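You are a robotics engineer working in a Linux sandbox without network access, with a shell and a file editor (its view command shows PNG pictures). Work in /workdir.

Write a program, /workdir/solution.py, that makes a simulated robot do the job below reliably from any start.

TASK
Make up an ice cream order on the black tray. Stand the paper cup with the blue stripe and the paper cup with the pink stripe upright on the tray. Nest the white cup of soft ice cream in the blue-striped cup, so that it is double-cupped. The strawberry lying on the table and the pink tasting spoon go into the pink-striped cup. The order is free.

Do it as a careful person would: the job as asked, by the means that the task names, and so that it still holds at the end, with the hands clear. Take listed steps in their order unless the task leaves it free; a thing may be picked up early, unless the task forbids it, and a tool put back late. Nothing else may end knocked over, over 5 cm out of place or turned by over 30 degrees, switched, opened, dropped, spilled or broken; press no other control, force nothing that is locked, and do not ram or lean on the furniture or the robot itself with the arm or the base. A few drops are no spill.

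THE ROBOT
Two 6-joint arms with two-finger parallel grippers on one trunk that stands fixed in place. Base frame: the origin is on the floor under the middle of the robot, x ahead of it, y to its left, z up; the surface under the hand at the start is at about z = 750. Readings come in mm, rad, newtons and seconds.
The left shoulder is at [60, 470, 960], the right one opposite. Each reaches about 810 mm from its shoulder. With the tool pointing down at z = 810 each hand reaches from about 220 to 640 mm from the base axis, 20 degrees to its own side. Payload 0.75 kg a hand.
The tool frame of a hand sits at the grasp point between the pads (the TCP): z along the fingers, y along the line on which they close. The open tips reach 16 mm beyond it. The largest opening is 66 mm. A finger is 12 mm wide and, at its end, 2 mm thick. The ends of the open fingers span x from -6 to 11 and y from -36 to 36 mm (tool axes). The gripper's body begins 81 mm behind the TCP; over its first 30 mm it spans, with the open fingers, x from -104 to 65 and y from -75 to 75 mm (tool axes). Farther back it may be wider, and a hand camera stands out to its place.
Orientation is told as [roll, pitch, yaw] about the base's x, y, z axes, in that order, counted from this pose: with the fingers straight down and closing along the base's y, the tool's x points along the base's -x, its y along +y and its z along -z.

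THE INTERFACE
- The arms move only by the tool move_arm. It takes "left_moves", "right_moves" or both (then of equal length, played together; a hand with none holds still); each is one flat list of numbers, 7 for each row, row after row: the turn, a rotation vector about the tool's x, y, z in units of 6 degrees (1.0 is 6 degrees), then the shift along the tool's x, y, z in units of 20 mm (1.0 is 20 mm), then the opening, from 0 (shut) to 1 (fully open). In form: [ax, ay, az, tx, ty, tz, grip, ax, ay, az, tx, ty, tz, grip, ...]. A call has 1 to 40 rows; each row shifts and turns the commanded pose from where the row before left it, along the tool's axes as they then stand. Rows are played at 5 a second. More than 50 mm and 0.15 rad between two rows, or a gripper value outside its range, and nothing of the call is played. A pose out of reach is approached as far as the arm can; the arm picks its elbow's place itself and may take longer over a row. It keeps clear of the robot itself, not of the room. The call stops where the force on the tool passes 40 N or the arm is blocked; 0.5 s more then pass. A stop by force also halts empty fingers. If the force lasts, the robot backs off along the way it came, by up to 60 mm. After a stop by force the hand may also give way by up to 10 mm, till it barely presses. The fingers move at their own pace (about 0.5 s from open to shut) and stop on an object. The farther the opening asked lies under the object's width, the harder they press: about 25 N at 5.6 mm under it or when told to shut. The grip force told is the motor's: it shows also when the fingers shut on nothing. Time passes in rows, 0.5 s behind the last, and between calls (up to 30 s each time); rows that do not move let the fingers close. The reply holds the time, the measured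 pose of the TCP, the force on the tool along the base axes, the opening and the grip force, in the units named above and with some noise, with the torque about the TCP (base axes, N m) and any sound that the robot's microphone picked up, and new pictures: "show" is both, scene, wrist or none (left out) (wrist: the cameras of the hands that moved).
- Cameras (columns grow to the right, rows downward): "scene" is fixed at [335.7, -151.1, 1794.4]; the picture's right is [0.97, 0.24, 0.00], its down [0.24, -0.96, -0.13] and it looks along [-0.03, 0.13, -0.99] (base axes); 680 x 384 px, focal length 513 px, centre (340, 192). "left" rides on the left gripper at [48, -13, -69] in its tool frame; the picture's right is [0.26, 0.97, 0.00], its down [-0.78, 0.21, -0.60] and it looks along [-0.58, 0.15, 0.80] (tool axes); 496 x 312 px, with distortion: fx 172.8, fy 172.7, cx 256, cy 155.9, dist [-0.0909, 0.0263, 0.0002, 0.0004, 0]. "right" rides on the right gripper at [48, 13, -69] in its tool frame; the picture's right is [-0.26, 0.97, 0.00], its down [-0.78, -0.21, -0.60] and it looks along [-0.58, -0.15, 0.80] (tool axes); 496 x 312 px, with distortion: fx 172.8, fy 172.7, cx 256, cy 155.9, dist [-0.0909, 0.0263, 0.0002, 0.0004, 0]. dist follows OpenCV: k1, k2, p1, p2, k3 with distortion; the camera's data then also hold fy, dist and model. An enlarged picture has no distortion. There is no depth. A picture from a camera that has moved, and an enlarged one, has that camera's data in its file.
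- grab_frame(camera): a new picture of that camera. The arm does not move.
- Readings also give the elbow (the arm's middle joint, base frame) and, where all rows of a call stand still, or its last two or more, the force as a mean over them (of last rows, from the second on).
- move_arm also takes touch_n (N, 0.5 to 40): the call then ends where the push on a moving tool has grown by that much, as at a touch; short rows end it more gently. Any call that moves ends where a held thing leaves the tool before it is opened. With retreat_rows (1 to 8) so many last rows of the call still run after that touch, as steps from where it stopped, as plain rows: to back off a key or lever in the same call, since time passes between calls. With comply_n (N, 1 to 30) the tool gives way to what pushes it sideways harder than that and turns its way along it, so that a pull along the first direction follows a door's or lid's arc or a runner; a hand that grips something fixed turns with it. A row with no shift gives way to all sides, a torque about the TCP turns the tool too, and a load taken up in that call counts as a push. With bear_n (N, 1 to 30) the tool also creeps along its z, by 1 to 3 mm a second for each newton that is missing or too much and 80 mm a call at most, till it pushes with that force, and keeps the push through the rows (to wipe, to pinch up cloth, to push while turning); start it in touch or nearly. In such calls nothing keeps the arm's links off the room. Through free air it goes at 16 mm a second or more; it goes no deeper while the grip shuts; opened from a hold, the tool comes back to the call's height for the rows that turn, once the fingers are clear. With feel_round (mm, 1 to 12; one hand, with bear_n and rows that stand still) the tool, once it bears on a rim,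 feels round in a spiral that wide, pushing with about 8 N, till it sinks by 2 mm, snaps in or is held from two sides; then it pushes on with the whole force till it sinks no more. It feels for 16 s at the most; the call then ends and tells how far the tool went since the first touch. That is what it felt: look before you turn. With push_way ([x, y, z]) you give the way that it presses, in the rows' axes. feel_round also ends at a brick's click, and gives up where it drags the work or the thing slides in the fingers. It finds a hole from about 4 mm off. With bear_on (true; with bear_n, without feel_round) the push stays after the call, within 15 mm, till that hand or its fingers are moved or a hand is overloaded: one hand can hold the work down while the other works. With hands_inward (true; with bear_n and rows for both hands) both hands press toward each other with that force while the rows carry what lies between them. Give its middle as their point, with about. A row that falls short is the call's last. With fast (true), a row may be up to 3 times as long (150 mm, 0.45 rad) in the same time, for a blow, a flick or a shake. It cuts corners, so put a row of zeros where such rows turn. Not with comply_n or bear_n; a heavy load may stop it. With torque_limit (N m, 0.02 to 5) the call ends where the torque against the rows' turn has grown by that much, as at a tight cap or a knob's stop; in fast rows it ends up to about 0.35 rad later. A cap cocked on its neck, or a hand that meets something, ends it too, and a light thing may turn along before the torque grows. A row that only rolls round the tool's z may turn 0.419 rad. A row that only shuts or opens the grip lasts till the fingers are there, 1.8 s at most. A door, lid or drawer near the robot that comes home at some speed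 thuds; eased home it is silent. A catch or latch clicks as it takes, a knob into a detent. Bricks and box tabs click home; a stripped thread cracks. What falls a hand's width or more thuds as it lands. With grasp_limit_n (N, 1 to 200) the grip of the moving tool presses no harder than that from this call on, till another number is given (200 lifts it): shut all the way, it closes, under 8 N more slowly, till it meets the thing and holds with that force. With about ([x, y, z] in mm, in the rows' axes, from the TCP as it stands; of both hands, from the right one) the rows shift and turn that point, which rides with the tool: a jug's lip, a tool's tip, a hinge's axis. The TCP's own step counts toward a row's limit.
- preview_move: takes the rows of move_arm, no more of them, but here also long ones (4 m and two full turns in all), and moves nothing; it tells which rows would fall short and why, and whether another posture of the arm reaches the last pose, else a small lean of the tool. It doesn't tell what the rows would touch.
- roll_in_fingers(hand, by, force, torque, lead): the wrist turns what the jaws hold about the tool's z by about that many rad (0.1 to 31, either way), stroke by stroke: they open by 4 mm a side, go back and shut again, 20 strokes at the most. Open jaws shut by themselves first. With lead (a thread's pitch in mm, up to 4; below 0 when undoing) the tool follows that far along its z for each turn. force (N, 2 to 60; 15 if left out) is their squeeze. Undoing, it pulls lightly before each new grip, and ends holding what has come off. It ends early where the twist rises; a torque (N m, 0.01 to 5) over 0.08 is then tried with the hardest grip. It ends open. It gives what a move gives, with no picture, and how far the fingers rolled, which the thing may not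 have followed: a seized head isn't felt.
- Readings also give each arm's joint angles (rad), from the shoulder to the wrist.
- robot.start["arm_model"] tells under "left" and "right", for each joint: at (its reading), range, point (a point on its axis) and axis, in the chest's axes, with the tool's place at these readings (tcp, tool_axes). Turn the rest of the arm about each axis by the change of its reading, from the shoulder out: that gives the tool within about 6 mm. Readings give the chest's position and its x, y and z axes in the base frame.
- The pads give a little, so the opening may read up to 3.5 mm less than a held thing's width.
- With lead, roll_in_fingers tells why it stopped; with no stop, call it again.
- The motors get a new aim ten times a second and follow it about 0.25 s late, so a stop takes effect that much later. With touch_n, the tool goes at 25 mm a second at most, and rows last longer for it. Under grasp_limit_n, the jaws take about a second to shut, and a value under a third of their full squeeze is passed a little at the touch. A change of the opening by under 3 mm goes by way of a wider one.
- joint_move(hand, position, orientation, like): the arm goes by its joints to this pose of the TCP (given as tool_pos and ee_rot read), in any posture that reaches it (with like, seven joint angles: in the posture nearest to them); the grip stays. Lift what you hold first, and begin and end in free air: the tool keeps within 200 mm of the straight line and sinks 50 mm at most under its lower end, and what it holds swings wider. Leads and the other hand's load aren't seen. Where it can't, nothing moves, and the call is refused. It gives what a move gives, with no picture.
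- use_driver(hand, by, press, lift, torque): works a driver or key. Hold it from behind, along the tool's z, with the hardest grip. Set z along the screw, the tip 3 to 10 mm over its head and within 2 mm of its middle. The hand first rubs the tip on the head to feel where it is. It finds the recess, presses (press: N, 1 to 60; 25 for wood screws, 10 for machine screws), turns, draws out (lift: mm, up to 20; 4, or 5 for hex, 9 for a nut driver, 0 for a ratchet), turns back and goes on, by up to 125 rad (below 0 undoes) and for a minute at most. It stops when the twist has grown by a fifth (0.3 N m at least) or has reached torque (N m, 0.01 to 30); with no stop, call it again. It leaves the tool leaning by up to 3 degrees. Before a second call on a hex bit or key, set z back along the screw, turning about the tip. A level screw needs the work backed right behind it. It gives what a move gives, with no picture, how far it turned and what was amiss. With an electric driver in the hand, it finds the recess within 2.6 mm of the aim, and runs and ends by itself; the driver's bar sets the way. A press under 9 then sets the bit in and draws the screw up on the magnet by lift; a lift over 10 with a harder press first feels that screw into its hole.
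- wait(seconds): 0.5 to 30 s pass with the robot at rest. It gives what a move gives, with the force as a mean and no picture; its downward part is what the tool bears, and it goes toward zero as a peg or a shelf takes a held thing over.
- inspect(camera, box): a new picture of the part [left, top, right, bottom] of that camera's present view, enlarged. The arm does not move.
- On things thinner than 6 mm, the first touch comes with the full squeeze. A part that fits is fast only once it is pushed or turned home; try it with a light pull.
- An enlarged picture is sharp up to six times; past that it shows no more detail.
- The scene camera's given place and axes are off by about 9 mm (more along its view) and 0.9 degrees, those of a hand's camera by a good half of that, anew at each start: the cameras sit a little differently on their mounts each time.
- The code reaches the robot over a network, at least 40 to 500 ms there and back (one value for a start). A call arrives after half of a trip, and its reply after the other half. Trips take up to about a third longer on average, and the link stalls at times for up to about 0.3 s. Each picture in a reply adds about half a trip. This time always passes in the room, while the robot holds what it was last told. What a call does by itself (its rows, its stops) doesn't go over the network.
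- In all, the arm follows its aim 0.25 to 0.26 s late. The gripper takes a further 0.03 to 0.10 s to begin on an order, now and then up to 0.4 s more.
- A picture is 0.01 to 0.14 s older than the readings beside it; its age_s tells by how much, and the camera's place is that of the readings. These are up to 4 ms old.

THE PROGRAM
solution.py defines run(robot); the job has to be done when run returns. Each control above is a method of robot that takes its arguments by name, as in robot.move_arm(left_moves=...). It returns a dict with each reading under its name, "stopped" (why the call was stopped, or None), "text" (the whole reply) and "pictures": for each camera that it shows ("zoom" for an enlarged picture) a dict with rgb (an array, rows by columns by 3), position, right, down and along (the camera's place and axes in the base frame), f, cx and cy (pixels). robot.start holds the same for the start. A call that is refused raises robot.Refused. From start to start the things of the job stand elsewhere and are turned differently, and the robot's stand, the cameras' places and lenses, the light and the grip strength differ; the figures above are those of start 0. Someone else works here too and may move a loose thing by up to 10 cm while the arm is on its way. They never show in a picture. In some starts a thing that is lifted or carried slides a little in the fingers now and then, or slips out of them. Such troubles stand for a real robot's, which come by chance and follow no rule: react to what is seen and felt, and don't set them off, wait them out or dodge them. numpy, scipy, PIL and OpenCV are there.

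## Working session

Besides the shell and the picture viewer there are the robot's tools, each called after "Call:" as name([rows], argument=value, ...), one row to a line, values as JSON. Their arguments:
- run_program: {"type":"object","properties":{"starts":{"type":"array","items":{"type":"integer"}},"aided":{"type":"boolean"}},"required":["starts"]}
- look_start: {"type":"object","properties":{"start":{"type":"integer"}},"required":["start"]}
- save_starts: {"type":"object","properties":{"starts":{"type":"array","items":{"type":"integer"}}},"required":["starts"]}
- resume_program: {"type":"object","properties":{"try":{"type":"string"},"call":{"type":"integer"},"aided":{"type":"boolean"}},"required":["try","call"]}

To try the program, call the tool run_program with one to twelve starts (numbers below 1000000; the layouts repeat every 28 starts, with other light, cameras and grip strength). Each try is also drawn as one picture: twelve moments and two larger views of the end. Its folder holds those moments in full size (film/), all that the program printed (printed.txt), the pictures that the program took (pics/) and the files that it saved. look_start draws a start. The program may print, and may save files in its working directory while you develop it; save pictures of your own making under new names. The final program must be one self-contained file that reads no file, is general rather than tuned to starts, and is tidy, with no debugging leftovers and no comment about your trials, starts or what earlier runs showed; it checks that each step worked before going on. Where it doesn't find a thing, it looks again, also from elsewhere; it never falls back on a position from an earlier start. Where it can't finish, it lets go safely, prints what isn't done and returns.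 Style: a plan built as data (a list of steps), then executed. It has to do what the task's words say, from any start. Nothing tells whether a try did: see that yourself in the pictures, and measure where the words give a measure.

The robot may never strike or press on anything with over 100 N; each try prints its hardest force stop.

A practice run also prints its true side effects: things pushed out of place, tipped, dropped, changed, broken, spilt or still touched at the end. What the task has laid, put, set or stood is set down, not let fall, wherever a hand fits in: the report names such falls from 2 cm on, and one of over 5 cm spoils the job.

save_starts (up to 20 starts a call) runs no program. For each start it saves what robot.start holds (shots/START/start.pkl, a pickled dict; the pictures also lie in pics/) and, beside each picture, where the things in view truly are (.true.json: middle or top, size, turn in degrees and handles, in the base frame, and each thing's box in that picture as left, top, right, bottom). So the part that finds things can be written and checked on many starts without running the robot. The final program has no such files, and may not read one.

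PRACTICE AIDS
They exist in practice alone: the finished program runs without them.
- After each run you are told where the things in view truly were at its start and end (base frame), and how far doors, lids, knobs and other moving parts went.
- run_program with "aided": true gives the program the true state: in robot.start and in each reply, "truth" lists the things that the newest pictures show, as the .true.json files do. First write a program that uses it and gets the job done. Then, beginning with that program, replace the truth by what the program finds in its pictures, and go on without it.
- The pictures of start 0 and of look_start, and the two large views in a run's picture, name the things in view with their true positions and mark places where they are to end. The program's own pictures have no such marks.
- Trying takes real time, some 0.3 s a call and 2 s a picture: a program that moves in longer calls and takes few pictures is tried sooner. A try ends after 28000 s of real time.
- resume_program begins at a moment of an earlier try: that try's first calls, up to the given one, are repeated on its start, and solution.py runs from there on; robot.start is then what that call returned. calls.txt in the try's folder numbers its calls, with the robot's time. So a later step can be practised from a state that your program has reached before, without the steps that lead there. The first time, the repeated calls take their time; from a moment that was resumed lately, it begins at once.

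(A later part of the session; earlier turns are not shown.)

```bash
cd /workdir; cat src/d_kin* src/e_arm*
```

```text
SIGN = {"left": -1.0, "right": 1.0}
SHOULDER = {"left": np.array([60.0, 470, 960]), "right": np.array([60.0, -470, 960])}
UPPER_ARM, UPPER_ARM_BEND, FOREARM, HAND = 305.9, 0.1974, 300.0, 200.0
TIP = 16.4
TIPS = np.array([2.6, 0, TIP])
UP = np.array([0, 0, 1.0])
POINTING_DOWN = np.diag([-1.0, 1, -1])


def about_z(angle):
    return turn(np.multiply.outer(angle, [0, 0, 1.0]))


def about_y(angle):
    return turn(np.multiply.outer(angle, [0, 1.0, 0]))


def tool_axes(heading, tilt, spin=0.0):
    """Tool axes with the fingers leaning `tilt` from straight down toward `heading`, spun about themselves."""
    return about_z(heading) @ about_y(-np.asarray(tilt)) @ about_z(spin) @ POINTING_DOWN


def forward(side, q, lean=np.eye(3)):
    """TCP and tool axes for joint angles (..., 6) of an arm whose foot is tilted by `lean`."""
    q, s = np.asarray(q, float), SIGN[side]
    base = lean @ about_z(s * q[..., 0])
    forearm = base @ about_y(q[..., 1] + q[..., 2])
    axes = forearm @ about_z(s * q[..., 3]) @ about_y(q[..., 4]) @ about_z(s * q[..., 5])
    upper = base @ about_y(q[..., 1] + UPPER_ARM_BEND)
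    return SHOULDER[side] + UPPER_ARM * upper[..., 2] + FOREARM * forearm[..., 2] + HAND * axes[..., 2], axes


def inverse(side, tcp, axes, lean=np.eye(3)):
    """Joint angles for tool poses (elbow up, wrist bent forward); NaN where out of reach."""
    s = SIGN[side]
    wrist = (tcp - HAND * axes[..., 2] - SHOULDER[side]) @ lean
    span = np.linalg.norm(wrist, axis=-1)
    near = np.clip(span, 20, UPPER_ARM + FOREARM - 0.01)
    heading = np.arctan2(wrist[..., 1], wrist[..., 0])
    line = np.arccos(wrist[..., 2] / span)
    upper = line - np.arccos((UPPER_ARM ** 2 + near ** 2 - FOREARM ** 2) / (2 * UPPER_ARM * near))
    fore = line + np.arccos((FOREARM ** 2 + near ** 2 - UPPER_ARM ** 2) / (2 * FOREARM * near))
    m = np.swapaxes(lean @ about_z(heading) @ about_y(fore), -1, -2) @ axes
    q = np.stack([s * heading, upper - UPPER_ARM_BEND, fore - upper + UPPER_ARM_BEND,
                  s * np.arctan2(m[..., 1, 2], m[..., 0, 2]), np.arccos(np.clip(m[..., 2, 2], -1, 1)),
                  s * np.arctan2(m[..., 2, 1], -m[..., 2, 0])], -1)
    return np.where((span == near)[..., None], q, np.nan)


def stretch(q):
    """The distance from shoulder to wrist."""
    return np.sqrt(UPPER_ARM ** 2 + FOREARM ** 2 + 2 * UPPER_ARM * FOREARM * np.cos(q[..., 2] - UPPER_ARM_BEND))


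def angle_between(a, b):
    return np.arccos(np.clip(((a * b).sum((-1, -2)) - 1) / 2, -1, 1))


def turning_onto(a, b):
    """The rotation vector that takes direction a to direction b."""
    axis = np.cross(a, b)
    sine = np.maximum(np.linalg.norm(axis, axis=-1, keepdims=True), 1e-9)
    return axis / sine * np.arctan2(sine, (a * b).sum(-1, keepdims=True))


def carried(points, tcp, axes):
    """Points of the tool frame at each of the poses."""
    return tcp[..., None, :] + points @ np.swapaxes(axes, -1, -2)


def finger_points(opening, backs=np.arange(0, 80, 11)):
    """Points round both fingers' cross-sections at these distances behind the tips, in the tool frame."""
    return np.array([[TIPS + [edge * min(4.8 + 0.385 * back, 30), sign * (opening / 2 + face), -back]
                      for back in backs for edge in (-1, 0, 1) for face in (0.085 * back, min(2 + 0.39 * back, 24))]
                     for sign in (-1, 1)])


def box_points(low, high):
    sides = [np.linspace(a, b, int((b - a) / 30) + 2) for a, b in zip(low, high)]
    points = np.stack(np.meshgrid(*sides), -1).reshape(-1, 3)
    return points[((points == low) | (points == high)).any(1)]


# The gripper's rail, camera, motor housing and wrist, in the tool frame.
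HAND_PARTS = [box_points((-30, -76, -108), (42, 76, -78)), box_points((42, -25, -95), (70, 25, -70)),
              box_points((-110, -35, -150), (-60, 35, -100)), box_points((-42, -36, -240), (42, 36, -105))]
HAND_BODY = np.vstack(HAND_PARTS)
FULLY_OPEN, LEAST_CHANGE = 66.0, 3.0


class Trouble(Exception):
    """A step did not go as planned."""


class ForceStop(Trouble):
    """The robot ended a move for the force that it read."""


class Arm:
    """One arm. Poses given to it and told by it are true ones: the joints' hidden offsets and the shift
    and lean of its foot are learnt from the hand camera, and the friction from how far each joint trails its
    command. `width` is the opening that the jaws are told, and `free_width` the one that lets go of what they are at."""

    def __init__(self, robot, side):
        self.robot, self.side = robot, side
        self.read(robot.start)
        self.command, self.width, self.free_width = None, FULLY_OPEN, FULLY_OPEN
        self.offsets, self.shift, self.lean, self.sightings = np.zeros(6), np.zeros(3), np.eye(3), []
        self.extra_lead, self.push = np.zeros((2, 6)), np.zeros(6)
        self.held = self.grip = None
        self.camera = View(robot.start["pictures"][side])
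        tcp, axes = self.read_pose
        self.nominal_mount = self.mount = (self.camera.place - tcp) @ axes, axes.T @ self.camera.axes
        self.open_fingers = self.camera.rgb.mean(2)

    def read(self, reply):
        axes = Rotation.from_euler("xyz", reply[self.side + "_ee_rot"]).as_matrix() @ POINTING_DOWN
        self.read_pose = np.array(reply[self.side + "_tool_pos"], float), axes
        self.read_q = inverse(self.side, *self.read_pose)
        self.opening, self.squeeze = float(reply[self.side + "_opening"]), float(reply[self.side + "_gripper_force"])
        self.reply = reply

    @property
    def q(self):
        return self.read_q + self.offsets

    @property
    def pose(self):
        tcp, axes = forward(self.side, self.q, self.lean)
        return tcp + self.shift, axes

    def joints(self, tcp, axes):
        return inverse(self.side, tcp - self.shift, axes, self.lean)

    def load(self):
        """The points of what the hand holds, in the tool frame."""
        return (self.held.body - self.grip.tcp) @ self.grip.axes if self.held else np.zeros((0, 3))

    def bodies(self):
        """Convex bodies that enclose the hand, what it holds and the arm's links."""
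        tcp, axes = self.pose
        joints = [tcp - HAND * axes[:, 2], self.reply[self.side + "_elbow"], SHOULDER[self.side]]
        ball = box_points((-42, -42, -42), (42, 42, 42))
        hand = [*HAND_PARTS, np.vstack([*finger_points(self.opening), self.load()])]
        return [tcp + part @ axes.T for part in hand] + [np.vstack([a + ball, b + ball]) for a, b in zip(joints, joints[1:])]

    def lead(self, q):
        """How far each joint's command has to lead it, to lower (first row) or raise (second row) its angle."""
        forearm = np.sin(q[1] + q[2])
        weight = 25 * np.sin(q[1] + UPPER_ARM_BEND) + 20 * forearm
        return self.extra_lead + np.array([[-2.5, -12 - weight, -8 - 12 * forearm, -3, -5, -3],
                                           [2.5, 4 - 0.2 * weight, 12 - 9 * forearm, 3, 5, 3]]) / 1000

    def jump(self, tcp, axes):
        """Goes to a pose by the joints, which also makes the commanded pose known."""
        q = self.joints(tcp, axes)
        push = self.lead(q).mean(0)
        command = forward(self.side, q - self.offsets + push)
        angles = Rotation.from_matrix(command[1] @ POINTING_DOWN).as_euler("xyz")
        for _ in range(3):
            try:
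                self.read(self.robot.joint_move(hand=self.side, position=command[0].tolist(), orientation=angles.tolist(),
                                                like=np.insert(q, 2, 0).tolist()))
            except self.robot.Refused as refusal:
                raise Trouble(f"the {self.side} arm refused a move: {refusal}")
            self.command, self.push = self.read_pose if self.reply["stopped"] else command, push
            if "left the tool" not in (self.reply["stopped"] or ""):
                break

    def play(self, commands, resumes=5, **options):
        """Sends the arm through commanded poses, in as many rows and calls as that takes. Where a thing is
        reported as lost but has only slid in the fingers, the move goes on."""
        rows, ends, (start, start_axes) = [], [], self.command
        for tcp, axes in commands:
            spin = Rotation.from_matrix(start_axes.T @ axes).as_rotvec()
            count = int(max(np.linalg.norm(tcp - start) / 48, np.linalg.norm(spin) / 0.145)) + 1
            for k in range(count):
                shift = (tcp - start) @ start_axes @ turn(spin * k / count) / count
                rows.append([*np.degrees(spin / count) / 6, *shift / 20, self.width / FULLY_OPEN])
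            start, start_axes, ends = tcp, axes, ends + [len(rows)]
        self.command = start, start_axes
        for k in range(0, len(rows), 40):
            self.read(self.robot.move_arm(**{self.side + "_moves": np.ravel(rows[k:k + 40]).round(6).tolist()}, **options))
            why = self.reply["stopped"] or ("out of reach" in self.reply["text"] and "a pose was out of reach")
            if not why:
                continue
            reply = self.reply
            self.jump(*self.pose)
            if "left the tool" not in why:
                raise (ForceStop if "force" in why else Trouble)(f"the {self.side} arm stopped short: {why}")
            if self.held:
                if not (resumes and self.holds()):
                    raise Trouble(f"the {self.held.name} slipped from the {self.side} hand")
                row = k + int(re.search(r"\d+|$", why).group() or 1)
                return self.play(commands[np.searchsorted(ends, row):], resumes - 1, **options)
            return reply
        return self.reply

    def holds(self):
        """Whether the thing is still in the fingers; it also notes how it sits there now."""
        grip = self.held.grip_now(self)
        self.grip = grip or self.grip
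        return grip is not None

    def at_rest(self):
        """The command under which no joint creeps."""
        self.push = self.lead(self.q).mean(0)
        return forward(self.side, self.read_q + self.push)

    def follow(self, path, learn=True):
        """Plays a path of true joint angles, one row each, leading every joint by its friction."""
        commands, before, travel = [], self.q, np.zeros(6)
        for q in path:
            step, before, lead = q - before, q, self.lead(q)
            travel = np.where(step * travel < 0, step, travel + step)
            share = np.clip((np.abs(travel) - 0.001) / 0.004, 0, 1)
            self.push += share * (np.where(travel > 0, lead[1], lead[0]) - self.push)
            commands.append(forward(self.side, q - self.offsets + self.push))
        start = self.read_q
        self.play(commands)
        if learn and stretch(self.q) < 560 and self.q[4] > 0.4:
            for j in np.nonzero((np.abs(travel) > 0.015) & (np.abs(self.read_q - start) > 0.008))[0]:
                self.extra_lead[int(travel[j] > 0), j] += 0.3 * np.clip(path[-1, j] - self.q[j], -0.008, 0.008)

    def line(self, tcp, axes, step, learn=True):
        """Moves straight, by `step` mm a row. Near full stretch the joints' friction alone may read as a
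        force that stops the arm; there it goes on after a stop."""
        for tries_left in (2, 1, 0):
            start, start_axes = self.pose
            spin = Rotation.from_matrix(axes @ start_axes.T).as_rotvec()
            count = int(max(np.linalg.norm(tcp - start) / step, np.linalg.norm(spin) / 0.1)) + 1
            share = np.arange(1, count + 1)[:, None] / count
            path = self.joints(start + share * (tcp - start), turn(share * spin) @ start_axes)
            if np.isnan(path).any():
                raise Trouble(f"the {self.side} arm can't reach {np.round(tcp)}")
            try:
                return self.follow(path, learn)
            except ForceStop:
                if not (tries_left and stretch(self.q) > 520):
                    raise

    def settle(self, tcp, axes, tolerance, tries):
        """Nudges the joints until the TCP is on the spot."""
        goal = self.joints(tcp, axes)
        for _ in range(tries):
            if np.isnan(goal).any() or np.linalg.norm(tcp - self.pose[0]) < tolerance:
                break
            miss, lead = goal - self.q, 0.8 * self.lead(goal) + 0.2 * self.lead(goal).mean(0)
            held = inverse(self.side, *self.command) - self.read_q
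            needed = np.where(miss > 0, np.maximum(held, lead[1]), np.minimum(held, lead[0]))
            self.push = np.clip(np.where(np.abs(miss) > 0.0015, needed, held), lead[0] - 0.02, lead[1] + 0.02)
            if np.isnan(self.push).any():
                self.push = lead.mean(0)
            self.play([forward(self.side, goal - self.offsets + self.push)])

    def fingers(self, width, rows, **options):
        """Sets the jaws while the arm stands still."""
        self.play([self.at_rest()])
        self.width = width
        self.play([self.command] * rows, **options)

    def open_to(self, width):
        """The jaws ignore an order too near their present opening, so they may have to shut a little first.
        Where they are wedged inside a cup, they ease off again."""
        for _ in range(4):
            if abs(self.opening - width) < 1 and abs(self.width - width) < 1 and self.squeeze < 1.5:
                return
            if width + LEAST_CHANGE > FULLY_OPEN and abs(self.opening - width) < LEAST_CHANGE + 0.6:
                self.fingers(self.opening - 4, 3, grasp_limit_n=200)
            self.fingers(width, 5)
        if self.opening < width - 1:
            self.fingers(max(self.opening - LEAST_CHANGE - 0.5, 0), 3)
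        if self.squeeze > 1.5:
            raise Trouble(f"the {self.side} hand doesn't open")

    def pinch_up(self, widths, force):
        """Shuts the fingers by stages while their tips bear lightly on the table, and lifts them off it."""
        rest = self.at_rest()
        for self.width in widths:
            self.play([rest] * 5, bear_n=3, grasp_limit_n=force)
        self.play([(rest[0] + rise * UP, rest[1]) for rise in (10, 20, 30, 40)])
        self.jump(*self.pose)

    def open_view(self, with_load=False):
        """The pixels of the hand camera that show the room, and with it what the fingers hold if so asked."""
        hidden = np.zeros_like(self.camera.usable)
        for body in [*finger_points(self.opening), *[self.load()] * (not with_load)]:
            hidden |= self.camera.silhouette((body - self.mount[0]) @ self.mount[1])
        return 1 - cv2.dilate(hidden, np.ones((7, 7), np.uint8))

    def view_of(self, picture, with_load=False):
        view, (tcp, axes) = View(picture), self.pose
        view.usable, view.place, view.axes = self.open_view(with_load), tcp + axes @ self.mount[0], axes @ self.mount[1]
        return view

    def snapshot(self):
        """A picture of what the hand holds."""
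        return self.view_of(self.robot.grab_frame(camera=self.side)["pictures"][self.side], with_load=True)

    def look(self, stripe_offset):
        """A picture from the hand camera with its true pose; it also improves the joints' offsets."""
        picture = self.play([self.at_rest()], show="wrist")["pictures"][self.side]
        if self.opening > FULLY_OPEN - 1 and len(self.sightings) < 2:
            self.open_fingers = np.maximum(self.open_fingers, picture["rgb"].mean(2))
            self.mount = fit_mount(View(picture), self.open_fingers, *self.nominal_mount, FULLY_OPEN)
        view = self.view_of(picture)
        doubt = (0.02, 3) if len(self.sightings) > 1 else (0.05, 7)
        seen = level_by_stripes(view, view.place[:2], 400, *doubt)
        if seen is not None and stripe_offset is not None:
            self.sightings.append((self.read_q, view.place + [stripe_slip(stripe_offset - seen), 0, 0], view.axes))
            self.calibrate()
        return self.view_of(picture)

    def calibrate(self):
        """Fits offsets, shift and lean to the hand camera's poses; the stripes tell all of a pose but its y."""
        q, places, cameras = (np.array(column) for column in zip(*self.sightings))
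        axes = cameras @ self.mount[1].T
        tcps = places - axes @ self.mount[0]

        def misfit(x):
            tcp, model = forward(self.side, q + x[:6], turn([*x[8:], 0]))
            off = np.column_stack([(tcp - tcps)[:, ::2] + x[6:8], Rotation.from_matrix(
                model @ np.swapaxes(axes, 1, 2)).as_rotvec() / 0.004])
            return np.concatenate([1.5 * off.ravel(), x / [0.008, 0.008, 0.008, 0.05, 0.05, 0.05, 5, 2, 0.007, 0.007]])

        start = np.concatenate([self.offsets, self.shift[::2], Rotation.from_matrix(self.lean).as_rotvec()[:2]])
        x = least_squares(misfit, start, loss="soft_l1", f_scale=1.5, x_scale="jac").x
        self.offsets, self.shift[::2], self.lean = x[:6], x[6:8], turn([*x[8:], 0])
```

```bash
cd /workdir; cat src/f_see*
```

```text
CUP_HEIGHT, FOOT_RADIUS, WALL_SLOPE, RIM_RADIUS, BEAD = 72.2, 24.2, 0.15, 35.2, 1.2
NESTING, STRIPE_HEIGHT = 26.0, 48.0
WORKSPACE = np.array([[170.0, -650], [850, 650]])
AROUND = np.linspace(0, 2 * np.pi, 24, endpoint=False)


def circle(radius, z, angles):
    return np.stack(np.broadcast_arrays(radius * np.cos(angles), radius * np.sin(angles), z), -1)


class Edges:
    """A view's edges at one blur, for matching outlines against them. An outline scores less where less
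    than the share `enough` of it is in sight."""

    def __init__(self, view, blur, enough=0.75):
        self.view, self.blur, self.enough = view, blur, enough
        image = cv2.GaussianBlur(brightness(view), (0, 0), blur)
        slope = np.dstack([cv2.Sobel(image, -1, 1, 0), cv2.Sobel(image, -1, 0, 1)]) * blur / 8
        self.field = slope / np.sqrt((slope ** 2).sum(2, keepdims=True) + 0.02 ** 2)
        red, blue = np.moveaxis(tints(view), -1, 0)
        self.glare = np.float32(view.rgb[..., 1] >= 248)
        self.cream = np.float32(np.clip((-blue - 0.06) / 0.06, 0, 1) * (red < 0.19) * (view.rgb.max(2) > 80) * (1 - self.glare))

    def match(self, lines):
        """How well the edges follow each of N outlines. Each line is (corners of shape (N, M, 3), kind): an
        "edge" of either sense, a bright "ridge", the border of something "dark" on its left, or "plain" paper."""
        total = length_in_all = length_seen = 0
        for corners, kind in lines:
            uv = self.view.pixels(corners).astype(np.float32)
            way, middle = np.diff(uv, axis=1), (uv[:, 1:] + uv[:, :-1]) / 2
            length = np.linalg.norm(way, axis=-1) + 1e-6
            left = way[..., ::-1] * np.float32([1, -1]) / length[..., None]
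            if kind == "ridge":
                distance = np.linalg.norm(corners[:, :1] - self.view.place, axis=-1, keepdims=True)
                half = np.hypot(BEAD * self.view.matrix[0, 0] / distance, self.blur + 0.3).astype(np.float32)
                right_side, left_side = ((self.at(middle + s * half * left) * left).sum(-1) for s in (-1, 1))
                agreement = 0.7 * right_side * np.abs(right_side) - 0.3 * left_side * np.abs(left_side)
            else:
                edge = self.at(middle)
                across = (edge * left).sum(-1)
                agreement = -across * np.abs(across) if kind == "dark" else 2 * (kind == "edge") * across ** 2 - (edge ** 2).sum(-1)
            seen = length * cv2.remap(self.view.usable, middle, None, cv2.INTER_NEAREST)
            total = total + (agreement * seen).sum(1)
            length_in_all, length_seen = length_in_all + length.sum(1), length_seen + seen.sum(1)
        return total / np.maximum(length_seen, self.enough * length_in_all)

    def at(self, pixels):
        return cv2.remap(self.field, pixels, None, cv2.INTER_LINEAR)


def cup_outline(view, feet, count, kind, attitudes=np.eye(3)):
    """The lines that cups with their feet at `feet` (N, 3) show to a view. Their kind is "empty", "full" of
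    ice cream, or "double": with a full cup nested in them."""
    feet, top = feet[:, None], CUP_HEIGHT + NESTING * (kind == "double")
    offset = (view.place - feet) @ attitudes
    facing, away = np.arctan2(offset[..., 1], offset[..., 0]), np.linalg.norm(offset[..., :2], axis=-1)
    side = np.arccos(np.clip((FOOT_RADIUS + WALL_SLOPE * offset[..., 2]) / away, -1, 1))
    arc = np.clip(np.pi / 2 + (8 if kind == "empty" else 0.8) * (offset[..., 2] - top) / away, np.pi / 2, np.pi)
    heights = np.linspace(0, 0.85 * CUP_HEIGHT, count // 4 + 1) * np.minimum(side, 1)
    lines = [(circle(RIM_RADIUS, top, facing + arc * np.linspace(-1, 1, count + 1)), "ridge"),
             (circle(FOOT_RADIUS, 0.0, facing + side * np.linspace(-1, 1, count // 4 + 1)), "edge"),
             *((circle(FOOT_RADIUS + WALL_SLOPE * heights, heights, facing + s * side), "edge") for s in (-1, 1))]
    if kind == "double":
        lines.append((circle(RIM_RADIUS, CUP_HEIGHT, facing + side * np.linspace(-1, 1, count // 2 + 1)), "ridge"))
    return [(feet + corners @ np.swapaxes(attitudes, -1, -2), sort) for corners, sort in lines]


def climb(score, start, steps, rounds=3):
    """The best parameters near `start` on ever finer grids, and their score."""
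    grid = np.stack(np.meshgrid(*[np.arange(-3, 4) * step if step else [0] for step in steps]), -1).reshape(-1, len(steps))
    for k in range(rounds):
        scores = score(start + grid / 2.5 ** k)
        start = start + grid[scores.argmax()] / 2.5 ** k
    return start, scores.max()


def tints(view):
    """Per pixel, how much redder than green and how much bluer than green it is than the grey cloth."""
    if view.tints is None:
        image = np.log(cv2.GaussianBlur(view.rgb.astype(np.float32), (0, 0), 0.6) + 12)
        tint = image[..., ::2] - image[..., 1:2]
        light = cv2.GaussianBlur(view.rgb.max(2), (0, 0), 1.5)
        cloth = level_grid((200, -650), (850, 650), TABLE, 6.0)
        values, seen = view.sample(np.dstack([tint, light.astype(np.float32)]), cloth)
        seen &= (values[..., 2] > 70) & (values[..., 2] < 245)
        weights = view.grain(cloth)[seen] ** -2.0
        chosen = np.searchsorted(np.cumsum(weights), np.linspace(0, 0.999, 1000) * weights.sum())
        view.tints = tint - (np.median(values[seen][chosen, :2], axis=0) if seen.any() else 0)
    return view.tints


def colour_mask(view, colour):
    red, blue = np.moveaxis(tints(view), -1, 0)
    light = view.rgb.max(2)
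    return (view.usable > 0) & {
        "red": (red > 0.6) & (blue < 0.25 * red) & (blue > -0.3 * red),
        "pink": (red > 0.17) & (blue > 0.2 * red) & (blue < 0.9 * red) & (light > 60),
        "blue": (red < -0.15) & (blue > 0.1),
        "green": (red < -0.05) & (blue < -0.25)}[colour]


def share_of(view, image, points):
    """For each row of points (N, M, 3), the image's mean over those that the view shows."""
    values, seen = view.sample(image, points)
    return (values * seen).sum(1) / np.maximum(seen.sum(1), 0.6 * points.shape[1])


def cup_score(edges, feet, kind, count):
    """How well cups of a kind at these feet agree with a picture, in outline and filling."""
    lines = cup_outline(edges.view, feet, count, kind)
    rim = lines[0][0][:, ::count // 10] - feet[:, None]
    swirl = feet[:, None] + np.concatenate([rim * [0.72, 0.72, 1] + 6 * UP, rim[:, ::2] * [0.3, 0.3, 1] + 15 * UP], 1)
    outline = edges.match(lines)
    creamy = share_of(edges.view, edges.cream, swirl) / np.maximum(1 - share_of(edges.view, edges.glare, swirl), 0.3)
    return outline - np.maximum(creamy - 0.25, 0) if kind == "empty" else (outline + 0.25) * np.minimum(creamy / 0.8, 1)


def fit_cup(edges, foot, kind, step):
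    """The foot near a guess at which a cup scores best, and the score."""
    near = np.linalg.norm(foot - edges.view.place) < 1.8 * edges.view.matrix[0, 0]
    return climb(lambda feet: cup_score(edges, feet, kind, 60) - 0.002 * (feet[:, 2] - foot[2]) ** 2, foot, [step, step, 0.8 * near])


def fit_held_cup(view, foot, attitude, pivot, kind):
    """Foot, attitude and score of a cup that may have slid and swung in the fingers, whose tips are at `pivot`
    in its own frame and close along its y. An empty one is seen from above, which doesn't show a swing."""
    full = kind == "full"

    def posed(x):
        attitudes = attitude @ turn(np.insert(x[:, 3:], 2, 0, 1))
        return foot + (pivot + x[:, :3]) @ attitude.T - attitudes @ pivot, attitudes

    def improve(edges, start, steps):
        def score(x):
            feet, attitudes = posed(x)
            lines, middles = cup_outline(view, feet, 40, kind, attitudes), (feet + 40 * attitudes[..., 2])[:, None]
            inside = [(middles + (1 - 0.05 * edges.blur) * (corners - middles), "plain") for corners, _ in lines[1:]]
            return edges.match(lines) + 0.6 * full * edges.match(inside) - ((x / [50, 12, 50, 0.5, 1.2]) ** 2).sum(1)
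        return climb(score, start, np.multiply(steps, [1, 1, 1, full, full]), 2)

    coarse, fine = Edges(view, 2.5, 0.5), Edges(view, 1.2, 0.5)
    starts = [np.zeros(5), *(improve(coarse, np.zeros(5), [3, 0, 3, *swing])[0] for swing in ((0, 0), (0.04, 0.1)))]
    x, _ = max((improve(fine, start, [0.8, 0, 0.8, 0, 0.02]) for start in starts), key=lambda fit: fit[1])
    for steps in ([0.6, 0.6, 0, 0.015, 0], [0, 0.4, 0.5, 0.01, 0], [0.5, 0, 0.5, 0, 0.012]):
        x, score = improve(fine, x, steps)
    feet, attitudes = posed(x[None])
    return feet[0], attitudes[0], score


def find_cups(view, middle, reach, z, kind):
    """Upright cups of a kind that stand at height z within `reach` of `middle`: (foot, score) pairs, the
    best first."""
    grain = np.linalg.norm(np.append(middle, z + CUP_HEIGHT) - view.place) / view.matrix[0, 0]
    step = max(3.0, 1.5 * grain)
    grid = level_grid(np.maximum(middle - reach, WORKSPACE[0]), np.minimum(middle + reach, WORKSPACE[1]), z, step)
    coarse, fine = Edges(view, np.clip(0.55 * step / grain, 0.8, 2.5)), Edges(view, 0.9)
    scores = np.array([cup_score(coarse, row, kind, 20) for row in grid])
    peaks = np.argwhere((scores == ndimage.maximum_filter(scores, 5)) & (scores > 0.15))
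    found = [fit_cup(fine, grid[peak], kind, step / 2) for peak in sorted(map(tuple, peaks), key=lambda peak: -scores[peak])[:16]]
    found.sort(key=lambda cup: -cup[1])
    return [cup for k, cup in enumerate(found) if all(np.linalg.norm(cup[0] - other[0]) > 60 for other in found[:k])]


def is_stripe(tint, colour):
    red, blue = tint[..., 0], tint[..., 1]
    return (red > 0.2) & (blue > 0.15 * red) if colour == "pink" else (red < -0.17) & (blue > 0.1)


def stripe_colour(view, foot):
    """The colour of the stripe on a cup, "pink" or "blue"; None if it is neither or out of sight."""
    offset = view.place - foot
    if np.linalg.norm(offset[:2]) < 0.55 * (offset[2] - STRIPE_HEIGHT):
        return None
    facing = np.arctan2(offset[1], offset[0]) + np.linspace(-0.6, 0.6, 13)
    tint, seen = view.sample(tints(view), foot + circle(31.5, STRIPE_HEIGHT + np.array([[-3], [0], [3]]), facing))
    return next((colour for colour in ("pink", "blue") if (is_stripe(tint, colour) & seen).mean() > 0.4), None)


def area_in_cup(view, foot, colour):
    """Square millimetres of a colour that show in a cup's mouth."""
    mouth = foot + circle(29.0, CUP_HEIGHT, AROUND)
    count = (colour_mask(view, colour) & view.covered_by(mouth)).sum()
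    return count * (np.linalg.norm(mouth.mean(0) - view.place) / view.matrix[0, 0]) ** 2


def find_shapes(view, mask, model, height, floor_at, tolerance, stalk=None):
    """Fits the outline of a model that lies on the floor to each patch of the mask: (middle, yaw, misfit)
    triples, the best first. A misfit under 1 is a whole, clear sighting. `stalk` are green points of the model."""
    mask = cv2.morphologyEx(mask.astype(np.uint8), cv2.MORPH_CLOSE, np.ones((3, 3), np.uint8))
    green = cv2.dilate(colour_mask(view, "green").astype(np.float32), np.ones((3, 3), np.uint8))
    found = []
    for contour in cv2.findContours(mask, cv2.RETR_EXTERNAL, cv2.CHAIN_APPROX_SIMPLE)[0]:
        pixels = cv2.convexHull(contour)[:, 0]
        middle = view.on_plane(pixels.mean(0), TABLE + height)[0]
        middle = view.on_plane(pixels.mean(0), floor_at(middle) + height)[0]
        distance = np.linalg.norm(middle - view.place)
        grain = distance / view.matrix[0, 0]
        inside = (WORKSPACE[0] < middle[:2]).all() and (middle[:2] < WORKSPACE[1]).all()
        if not (inside and 150 < cv2.contourArea(contour) * grain ** 2 < 6000 and view.grain(middle) < 4.5):
            continue
        sight = (middle - view.place) / distance
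        ways = circle(1, 0, AROUND)[:, :2] @ np.linalg.svd(sight[None])[2][1:]

        def extent(rays):
            return (distance * (rays @ ways.T) / (rays @ sight)[:, None]).max(0)

        def placed(points, x):
            return points @ about_z(x[2]).T + [x[0], x[1], middle[2]]

        def misfit(x):
            return np.append(extent(placed(model, x) - view.place) + x[3] * grain - seen, x[3])

        def doubt(fit):
            return fit.fun.std() - (0 if stalk is None else share_of(view, green, placed(stalk, fit.x)[None])[0])

        seen = extent(view.local_rays(pixels) @ view.axes.T)
        fit = min((least_squares(misfit, [*middle[:2], yaw, 0], max_nfev=20) for yaw in AROUND[::4]), key=doubt)
        found.append((np.append(fit.x[:2], middle[2]), fit.x[2], fit.fun.std() / np.hypot(tolerance, 0.4 * grain)))
    return sorted(found, key=lambda shape: shape[2])


TRAY_SIZE, TRAY_RIM, TRAY_FLOOR = np.array([125.0, 80.0]), TABLE + 15, TABLE + 4
TRAY_ANGLES = np.linspace(0, 2 * np.pi, 65)
TRAY_OUTLINE = circle(1 / np.linalg.norm([np.cos(TRAY_ANGLES), np.sin(TRAY_ANGLES)], 14, axis=0), 0, TRAY_ANGLES) * [*TRAY_SIZE, 0]


def guess_tray(view):
    """Where the picture best shows a dark patch of the tray's size: x, y and the yaw of its long side."""
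    grid = level_grid((200, -450), (950, 450), TRAY_RIM, 5.0)
    image, seen = view.sample(cv2.GaussianBlur(brightness(view), (0, 0), 0.8), grid)
    dark = np.clip((np.percentile(image[seen] if seen.any() else image, 65) - image - 0.3) / 0.2, -1, 1) * seen
    around = level_grid((-175, -175), (176, 176), 0, 5.0)
    yaws, responses = np.radians(np.arange(0, 180, 6)), []
    for yaw in yaws:
        beyond = (np.abs(around @ about_z(yaw))[..., :2] - TRAY_SIZE).max(-1)
        inner, outer = (beyond < 0) & (beyond > -25), (beyond > 0) & (beyond < 25)
        responses.append(cv2.filter2D(dark, -1, (inner / inner.sum() - outer / outer.sum()).astype(np.float32)))
    k, *peak = np.unravel_index(np.argmax(responses), np.shape(responses))
    return np.append(grid[tuple(peak)][:2], yaws[k])


def fit_tray(view, pose):
    """The tray's x, y and yaw near a guess, and how well its rim matches there. A stripe of the cloth looks
    much like a rim, so the fit begins at several places."""
    def rim_match(blur):
        edges = Edges(view, blur, 0.5)
        return lambda x: edges.match([(TRAY_OUTLINE @ np.swapaxes(about_z(x[:, 2]), 1, 2)
                                       + np.insert(x[:, None, :2], 2, TRAY_RIM, -1), "dark")])

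    coarse, fine = rim_match(2.0), rim_match(1.0)
    starts = [climb(coarse, pose + [x, y, 0], [3, 3, 0.025], 2)[0] for x in (0, -20, 20) for y in (0, -20, 20)]
    return max((climb(fine, start, [1, 1, 0.008], 2) for start in starts), key=lambda fit: fit[1])
```

```bash
cd /workdir; cat src/g_things*
```

```text
# A way to hold a thing, in the thing's own frame: the tool's axes, its TCP, and the way back out of the grip.
Grip = namedtuple("Grip", "axes tcp back cost")
# A tool pose, with the offsets from it at which the straight ways in and out begin and end.
Pose = namedtuple("Pose", "tcp axes way_in way_out cost")
# An obstacle: a rounded box that stands on the table.
Block = namedtuple("Block", "x y yaw half_x half_y radius top")

HEADINGS = np.radians(np.arange(0, 360, 10))
CLUTTER = TABLE + 12
LIFT, SIDE_GRIP_HEIGHT = 35.0, 49.0


def stacked(items):
    """One tuple of arrays from a list of like tuples."""
    return type(items[0])(*(np.array(column, float) for column in zip(*items)))


def chosen(batch, index):
    return type(batch)(*(column[index] for column in batch))


def grip_at(tips, axes, back, cost):
    return Grip(axes, tips - axes @ TIPS, np.array(back, float), cost)


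def tips_of(grip):
    return grip.tcp + grip.axes @ TIPS


def poses_for(grip, places, attitudes, way_in=None, way_out=None, cost=0.0):
    """The tool's poses where a gripped thing has these places and attitudes. A way that isn't given is the
    grip's own."""
    def turned(vector):
        return (attitudes @ vector[..., None])[..., 0]

    tcp = places + turned(grip.tcp)
    ways = (np.broadcast_to(turned(grip.back) if way is None else way, tcp.shape) for way in (way_in, way_out))
    return Pose(tcp, attitudes @ grip.axes, *ways, np.broadcast_to(cost, len(tcp)))


class Thing:
    """Something on the table. `place` is None while it isn't found; `holder` is the thing that it stands
    in or on; `leeway` is how far it may have been moved since it was seen. `slant` is the range of angles
    from the vertical, in degrees, from which it is seen well."""
    height, slant = 0.0, (0, 55)

    def __init__(self, name, place=None):
        self.name, self.place, self.yaw, self.holder, self.leeway = name, place, 0.0, None, 0.0

    def blocks(self):
        return []

    def marks(self):
        """Points that have to be in a picture for the thing to be seen well."""
        return self.place + self.body @ about_z(self.yaw).T

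    def picks(self):
        """Every way to pick the thing up: the number of the grip, and the pose, of each."""
        return np.arange(len(self.grips.cost)), poses_for(self.grips, self.place, about_z(self.yaw), None, LIFT * UP, self.grips.cost)

    def grasp(self, arm, grip):
        arm.fingers(self.shut_width, 6, grasp_limit_n=self.force)

    def grip_now(self, arm):
        """How the hand holds the thing now; None if it doesn't."""
        return arm.grip if self.held_width[0] < arm.opening < self.held_width[1] and arm.squeeze > 1.5 else None

    def placings(self, grip, target, spot):
        """Every way to set the thing down as it was picked up, at a spot in the target's frame."""
        place = target.place + about_z(target.yaw) @ spot + (self.height + 1.5) * UP
        attitudes = about_z(HEADINGS)
        above = CUP_HEIGHT - NESTING + 12 if isinstance(target, Cup) else LIFT - 4
        return poses_for(grip, place, attitudes, above * UP, attitudes @ grip.back + 6 * UP)

    def width_to_let_go(self, opening, target):
        return self.open_width

    def loosening(self, grip):
        """The short steps, in the thing's frame, that the opened fingers take before they back out."""
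        return []


class Tray(Thing):
    def blocks(self):
        return [Block(*self.place[:2], self.yaw, *TRAY_SIZE, 0, CLUTTER)]

    def carries(self, point):
        return self.place is not None and (np.abs((point - self.place) @ about_z(self.yaw))[:2] < TRAY_SIZE - 10).all()

    def sight(self, view, world, middle, reach):
        pose, score = fit_tray(view, guess_tray(view))
        if self.place is not None:
            nearby = fit_tray(view, np.append(self.place[:2], self.yaw))
            pose, score = nearby if nearby[1] > score - 0.08 else (pose, score)
        if score >= 0.5:
            self.place = np.append(pose[:2], TRAY_FLOOR)
            self.yaw += (pose[2] - self.yaw + np.pi / 2) % np.pi - np.pi / 2
        return score >= 0.5


def wall_grips():
    """Pinches of a cup's wall, with one finger inside and one outside, upright or leaning along the wall."""
    grips = []
    for degrees, depth, cost in ((0, 20, 0.0), (14, 19, 0.3), (27, 17, 1.2), (39, 14, 3.5)):
        for tilt in sorted({np.radians(degrees), -np.radians(degrees)}):
            height = CUP_HEIGHT - depth
            tips = np.array([0.65 * depth * np.tan(tilt), -FOOT_RADIUS - WALL_SLOPE * height, height])
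            grips += [grip_at(tips, turn([WALL_SLOPE, 0, 0]) @ tool_axes(0, tilt, spin), 42 * UP, cost) for spin in (0, np.pi)]
    return stacked(grips)


class Cup(Thing):
    """An empty paper cup; its place is the middle of its foot."""
    slant, kind, least_score, least_held_score = (0, 80), "empty", 0.48, 0.42
    open_width, shut_width, held_width, force = 24.0, 0.0, (1.0, 14), 12
    grips = wall_grips()
    body = np.vstack([circle(FOOT_RADIUS, 0.0, AROUND), circle(RIM_RADIUS, CUP_HEIGHT, AROUND)])

    def __init__(self, name, place=None, colour=None):
        super().__init__(name, place)
        self.colour, self.spoon_yaw = colour, None

    def blocks(self):
        x, y, z = self.place
        blocks = [Block(x, y, 0, 0, 0, RIM_RADIUS, z + CUP_HEIGHT)]
        if self.spoon_yaw is not None:
            blocks.append(Block(*(self.place - circle(42, 0, self.spoon_yaw))[:2], 0, 0, 0, 12, z + 104))
        return blocks

    def picks(self):
        """The fingers keep away from a spoon's handle."""
        numbers, headings = (a.ravel() for a in np.meshgrid(np.arange(len(self.grips.cost)), HEADINGS))
        grips = chosen(self.grips, numbers)
        poses = poses_for(grips, self.place, about_z(headings), None, LIFT * UP, grips.cost)
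        if self.spoon_yaw is not None:
            handle = self.place + circle(np.linspace(-14, -50, 7), np.linspace(40, 104, 7), self.spoon_yaw)
            apart = carried(finger_points(self.open_width).reshape(-1, 3), poses.tcp, poses.axes)[..., None, :] - handle
            room = np.linalg.norm(np.maximum(apart, [-np.inf, -np.inf, 0]), axis=-1).min((1, 2))
            poses = poses._replace(cost=poses.cost + np.where(room > 11, (np.maximum(24 - room, 0) / 5) ** 2, np.inf))
        return numbers, poses

    def seen_in(self, arm):
        """How the hand camera shows the cup to sit in the fingers; None if it doesn't show it there."""
        view, (tcp, axes), grip = arm.snapshot(), arm.pose, arm.grip
        attitude = axes @ grip.axes.T
        foot = tcp - attitude @ grip.tcp
        new_foot, new_attitude, score = fit_held_cup(view, foot, attitude, tips_of(grip), self.kind)
        if score < self.least_held_score:
            return None
        shift = (new_foot - foot) @ attitude
        if np.hypot(*shift[:2]) < 5 and abs(shift[2]) < 2.5 and angle_between(attitude, new_attitude) < 0.1:
            return grip
        return grip._replace(axes=new_attitude.T @ axes, tcp=(tcp - new_foot) @ new_attitude)

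    def grip_now(self, arm):
        """A cup may hang in fingers that don't squeeze it."""
        return (self.seen_in(arm) if arm.opening > self.held_width[0] else None) or super().grip_now(arm)

    def sightings(self, view, middle, reach, z, kind=None):
        return [cup for cup in find_cups(view, middle[:2], reach, z, kind or self.kind) if cup[1] > self.least_score]

    def shows_in_place(self, view):
        """A close view of a part of the cup is enough, and it refines the place."""
        foot, score = fit_cup(Edges(view, 0.9, 0.12), self.place, self.kind, 1.5)
        shown = score > 0.5 and np.linalg.norm(foot - self.place) < 7.5
        if shown:
            self.place = np.append(foot[:2], self.place[2])
        return shown

    def sight(self, view, world, middle, reach):
        if world["white cup"].holder is self:
            return world["white cup"].sight(view, world, middle, reach)
        others = [cup.place for cup in world.cups() if cup is not self]
        for within in sorted({min(reach, 20), reach}):
            for foot, _ in self.sightings(view, middle, within, world.floor_at(middle)):
                colour = stripe_colour(view, foot) or self.colour
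                if all(np.linalg.norm((foot - other)[:2]) > 55 for other in others) and self.colour in (None, colour):
                    self.stand_at(foot, world)
                    self.colour = colour
                    return True
        return False

    def stand_at(self, foot, world):
        self.place, self.holder = np.append(foot[:2], world.floor_at(foot)), world.base_at(foot)


class IceCream(Cup):
    """The white cup of soft ice cream. It is gripped from the side, just high enough for it to be nested."""
    slant, kind, least_score, least_held_score = (32, 80), "full", 0.42, 0.25
    open_width, shut_width, held_width = FULLY_OPEN, 57.0, (57, 67)
    grips = stacked([grip_at([0.5, 0, SIDE_GRIP_HEIGHT], tool_axes(0, np.radians(tilt)), [-48, 0, 0], cost)
                     for tilt, cost in ((35, 3.0), (45, 0.7), (55, 0.0), (63, 0.7))])

    def placings(self, grip, target, spot):
        """Where it has slid up in the fingers, these stop over the lower cup's rim."""
        too_low = max(SIDE_GRIP_HEIGHT - tips_of(grip)[2], 0) * isinstance(target, Cup)
        return super().placings(grip, target, spot + too_low * UP)

    def loosening(self, grip):
        """The open fingers have little room between this cup's cone and the lower cup's rim. They start
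        from that rim and leave it at a slope at which neither can wedge them."""
        too_high = tips_of(grip)[2] - SIDE_GRIP_HEIGHT
        return [-too_high * UP] * int(too_high > 2) + [np.array([-11, 0, 6])]

    def blocks(self):
        x, y, z = self.place
        return [Block(x, y, 0, 0, 0, RIM_RADIUS, z + 82), Block(x, y, 0, 0, 0, 22, z + 108)]

    def sight(self, view, world, middle, reach):
        floor = world.floor_at(middle)
        found = [(score, foot, False) for foot, score in self.sightings(view, middle, reach, floor)]
        found += [(score + 0.2, foot, True) for foot, score in self.sightings(view, middle, reach, floor, "double")
                  if stripe_colour(view, foot) == "blue"]
        if found:
            _, foot, nested = max(found, key=lambda cup: cup[0])
            self.stand_at(foot, world)
            if nested:
                world["blue cup"].stand_at(foot, world)
                self.place, self.holder = self.place + NESTING * UP, world["blue cup"]
        return bool(found)


class Loose(Thing):
    """A thing that lies on the table and is to go into the pink cup."""
    stalk = None

    @property
    def slant(self):
        return (0, 25) if isinstance(self.holder, Cup) else (0, 50)

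    def marks(self):
        return self.holder.marks() if isinstance(self.holder, Cup) else super().marks()

    def blocks(self):
        if isinstance(self.holder, Cup):
            return []
        half = np.abs(self.body).max(0)
        return [Block(*self.place[:2], self.yaw, half[0] - half[1], 0, half[1], self.place[2] + half[2])]

    def sight(self, view, world, middle, reach):
        mask = colour_mask(view, self.colour)
        for cup in world.cups():
            mask &= ~view.covered_by(cup.place + cup.body * [1.08, 1.08, 1])
        for place, yaw, misfit in find_shapes(view, mask, self.body, self.height, world.floor_at, self.tolerance, self.stalk):
            if misfit < 1 and (np.abs(place - middle)[:2] < reach).all():
                self.place, self.yaw, self.holder = place, yaw, world.base_at(place)
                return True
        cup = world["pink cup"]
        if cup.place is not None and area_in_cup(view, cup.place, self.colour) > self.least_area:
            self.place, self.holder = cup.place, cup
            return True
        return False

    def shows_in_place(self, view):
        inner = self.place + 0.7 * (self.marks() - self.place)
        coloured, seen = view.sample(colour_mask(view, self.colour).astype(np.float32), inner[None])
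        return seen.mean() > 0.15 and coloured[seen].mean() > 0.55

    def placings(self, grip, target, spot):
        return self.into(grip, target, spot) if isinstance(target, Cup) else super().placings(grip, target, spot)

    def width_to_let_go(self, opening, target):
        return opening + self.slack if isinstance(target, Cup) else self.open_width


class Spoon(Loose):
    """The pink tasting spoon; its x runs toward the bowl."""
    colour, height, tolerance, least_area = "pink", 3.0, 2.5, 70
    open_width, held_width, force, slack = 26.0, (3.5, 13), 15, 13
    body = np.vstack([circle(1, 0, AROUND) * [16.5, 12.5, 0] + [37.5, 0, 1], [[-54, -4.5, 0], [-54, 4.5, 0]],
                      [[x, 0, 0] for x in (-30, -10, 10)]])
    grips = stacked([grip_at([-31, 0, 4.8 * np.sin(lean) - 4.5], axes, -40 * axes[:, 2], cost + 0.1 * spin + 45 * roll ** 2)
                     for lean, cost in zip(np.radians([0, 12, 25, 35]), (0.8, 0.2, 0.0, 0.6)) for spin in (0, np.pi)
                     for roll in np.radians([0, -10, 10, -18, 18]) for axes in [turn([roll, 0, 0]) @ tool_axes(0, lean, spin)]])

    def picks(self):
        """The fingers stop short of the table, and feel for it as they shut."""
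        numbers, poses = super().picks()
        short = 4 + self.open_width / 2 * np.abs(poses.axes[:, 2, 1:2])
        return numbers, poses._replace(tcp=poses.tcp - short * poses.axes[..., 2])

    def grasp(self, arm, grip):
        arm.pinch_up([self.open_width, 14, 0], self.force)

    def sight(self, view, world, middle, reach):
        found, cup = super().sight(view, world, middle, reach), world["pink cup"]
        if found and self.holder is cup:
            yaws = np.radians(np.arange(0, 360, 4))
            handles = cup.place + circle(np.array([-27, -31, -35, -39]), np.array([60, 67, 74, 81]), yaws[:, None])
            pink = cv2.GaussianBlur(colour_mask(view, "pink").astype(np.float32), (0, 0), 1.5)
            cup.spoon_yaw = yaws[share_of(view, pink, handles).argmax()]
        return found

    def into(self, grip, cup, spot):
        """Bowl down, just over the cup's floor, with the handle about to lean on the rim. The spot tells
        which way the bowl should point, if that matters."""
        headings, leans = (a.ravel() for a in np.meshgrid(HEADINGS, np.radians([23, 32])))
        attitudes = about_z(headings) @ about_y(np.pi / 2 - leans)
        end = cup.place + circle(63 * np.tan(leans) - 27.5, 9.0, headings)
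        cost = 3 * (leans - leans.min()) + 5 * (np.hypot(*spot[:2]) - circle(1, 0, headings) @ spot)
        return poses_for(grip, end - 54 * attitudes[..., 0], attitudes, 78 * UP, cost=cost)


def berry_grips():
    """Grips about the strawberry's widest part from all sides above it, as long as both tips clear the table."""
    grips = []
    for tilt in np.radians([0, 12, 20, 26, 31, 36, 45, 55]):
        for heading in AROUND if tilt else [0]:
            along = tool_axes(heading, tilt)[:, 2]
            across = np.cross(along, [1, 0, 0]) / np.linalg.norm(along[1:])
            for twist in np.radians([0, 20, -20, 40, -40, 180, 200, 160, 220, 140]):
                axes = np.column_stack([np.cross(across, along), across, along]) @ about_z(twist)
                if abs(axes[2, 1]) < 0.46:
                    cost = 1.2 * tilt ** 2 + 7 * axes[2, 1] ** 2 + 7 * axes[0, 1] ** 2
                    grips.append(grip_at([-1, 0, 0] + 4.5 * along, axes, -45 * along, cost))
    return stacked(grips)


class Strawberry(Loose):
    """Its x runs from its tip to its stalk, and its place is the middle of its widest part."""
    colour, height, tolerance, least_area = "red", 15.0, 1.8, 90
    open_width, shut_width, held_width, force, slack = 46.0, 0.0, (22, 43), 6, 5
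    body = np.vstack([circle(radius, along, AROUND)[:, [2, 0, 1]] * [1, 1, 0.9] for along, radius in (
        (11, 8), (9, 12.5), (5, 16), (0, 17), (-8, 14.5), (-16, 9.5), (-22, 5), (-25, 1))]) @ about_y(-0.3).T
    stalk = circle(4.0, 12.0, AROUND[::3])[:, [2, 0, 1]] @ about_y(-0.3).T
    grips = berry_grips()

    def into(self, grip, cup, spot):
        """As deep as the fingers fit into the cup, with a spoon's handle between them."""
        headings, tilts, spins = (a.ravel() for a in np.meshgrid(HEADINGS, np.radians([0, 12, 22]), [0, np.pi]))
        axes = tool_axes(headings, tilts, spins)
        outline = (self.body - grip.tcp) @ grip.axes - TIPS
        off_middle = np.clip((outline[:, 0].min() + outline[:, 0].max()) / 2, -4, 4)
        depth = 9.5 - 1.1 * max(np.ptp(outline[:, 1]) - 34, 0)
        tcp = cup.place + 71 * UP + axes @ ([-off_middle, 0, depth] - TIPS)
        cost = 8 * tilts ** 2 + (0 if cup.spoon_yaw is None else 5 * np.sin(headings - cup.spoon_yaw) ** 4)
        return Pose(tcp, axes, -50 * axes[..., 2], -50 * axes[..., 2], cost)


class World(dict):
    """What is known of the things of the job, by name, and of the other cups that stand about."""

    def __init__(self):
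        things = [Thing("table", TABLE * UP), Tray("tray"), Cup("pink cup", colour="pink"), Cup("blue cup", colour="blue"),
                  IceCream("white cup"), Spoon("spoon"), Strawberry("strawberry")]
        super().__init__((thing.name, thing) for thing in things)
        self.other_cups = []

    def found(self):
        return [thing for thing in [*self.values(), *self.other_cups] if thing.place is not None]

    def missing(self, kind=Thing):
        return [thing for thing in self.values() if thing.place is None and isinstance(thing, kind)]

    def cups(self):
        return [thing for thing in self.found() if isinstance(thing, Cup)]

    def base_at(self, point):
        return self["tray"] if self["tray"].carries(np.append(point[:2], 0)) else self["table"]

    def floor_at(self, point):
        return self.base_at(point).place[2]

    def blocks(self, but=()):
        """The obstacles, without those things and what is in them."""
        cups = [thing for thing in but if isinstance(thing, Cup)]
        return [block._replace(radius=block.radius + thing.leeway) for thing in self.found()
                if thing not in but and thing.holder not in cups for block in thing.blocks()]

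    def note_move(self, thing, target, grip, pick, placing):
        """Notes where a thing and what is in it are after it was carried from one pose to another."""
        before, after = pick.axes @ grip.axes.T, placing.axes @ grip.axes.T
        place, yaw = placing.tcp - after @ grip.tcp, np.arctan2(after[1, 0], after[0, 0])
        for content in self.found():
            if content.holder is thing:
                content.place = content.place + place - thing.place
        if isinstance(thing, Cup) and thing.spoon_yaw is not None:
            thing.spoon_yaw += yaw - np.arctan2(before[1, 0], before[0, 0])
        if isinstance(thing, Spoon) and isinstance(target, Cup):
            target.spoon_yaw = yaw
        thing.place, thing.yaw, thing.holder = place, yaw, target

    def take_in(self, view):
        """Searches a whole picture for all that isn't found yet."""
        middle, reach = np.array([520.0, 0, TABLE]), 620
        if self["tray"].place is None:
            self["tray"].sight(view, self, middle, reach)
        if self["white cup"].place is None:
            self["white cup"].sight(view, self, middle, reach)
        for foot, _ in Cup("cup").sightings(view, middle, reach, TABLE):
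            if all(np.linalg.norm((foot - cup.place)[:2]) > 55 for cup in self.cups()):
                self.other_cups.append(Cup("cup", colour=stripe_colour(view, foot)))
                self.other_cups[-1].stand_at(foot, self)
        self.name_cups()
        for thing in self.missing(Loose):
            thing.sight(view, self, middle, reach)

    def name_cups(self):
        for cup in [cup for cup in self.other_cups if cup.colour]:
            named = self[cup.colour + " cup"]
            if named.place is None:
                named.stand_at(cup.place, self)
                self.other_cups.remove(cup)
```

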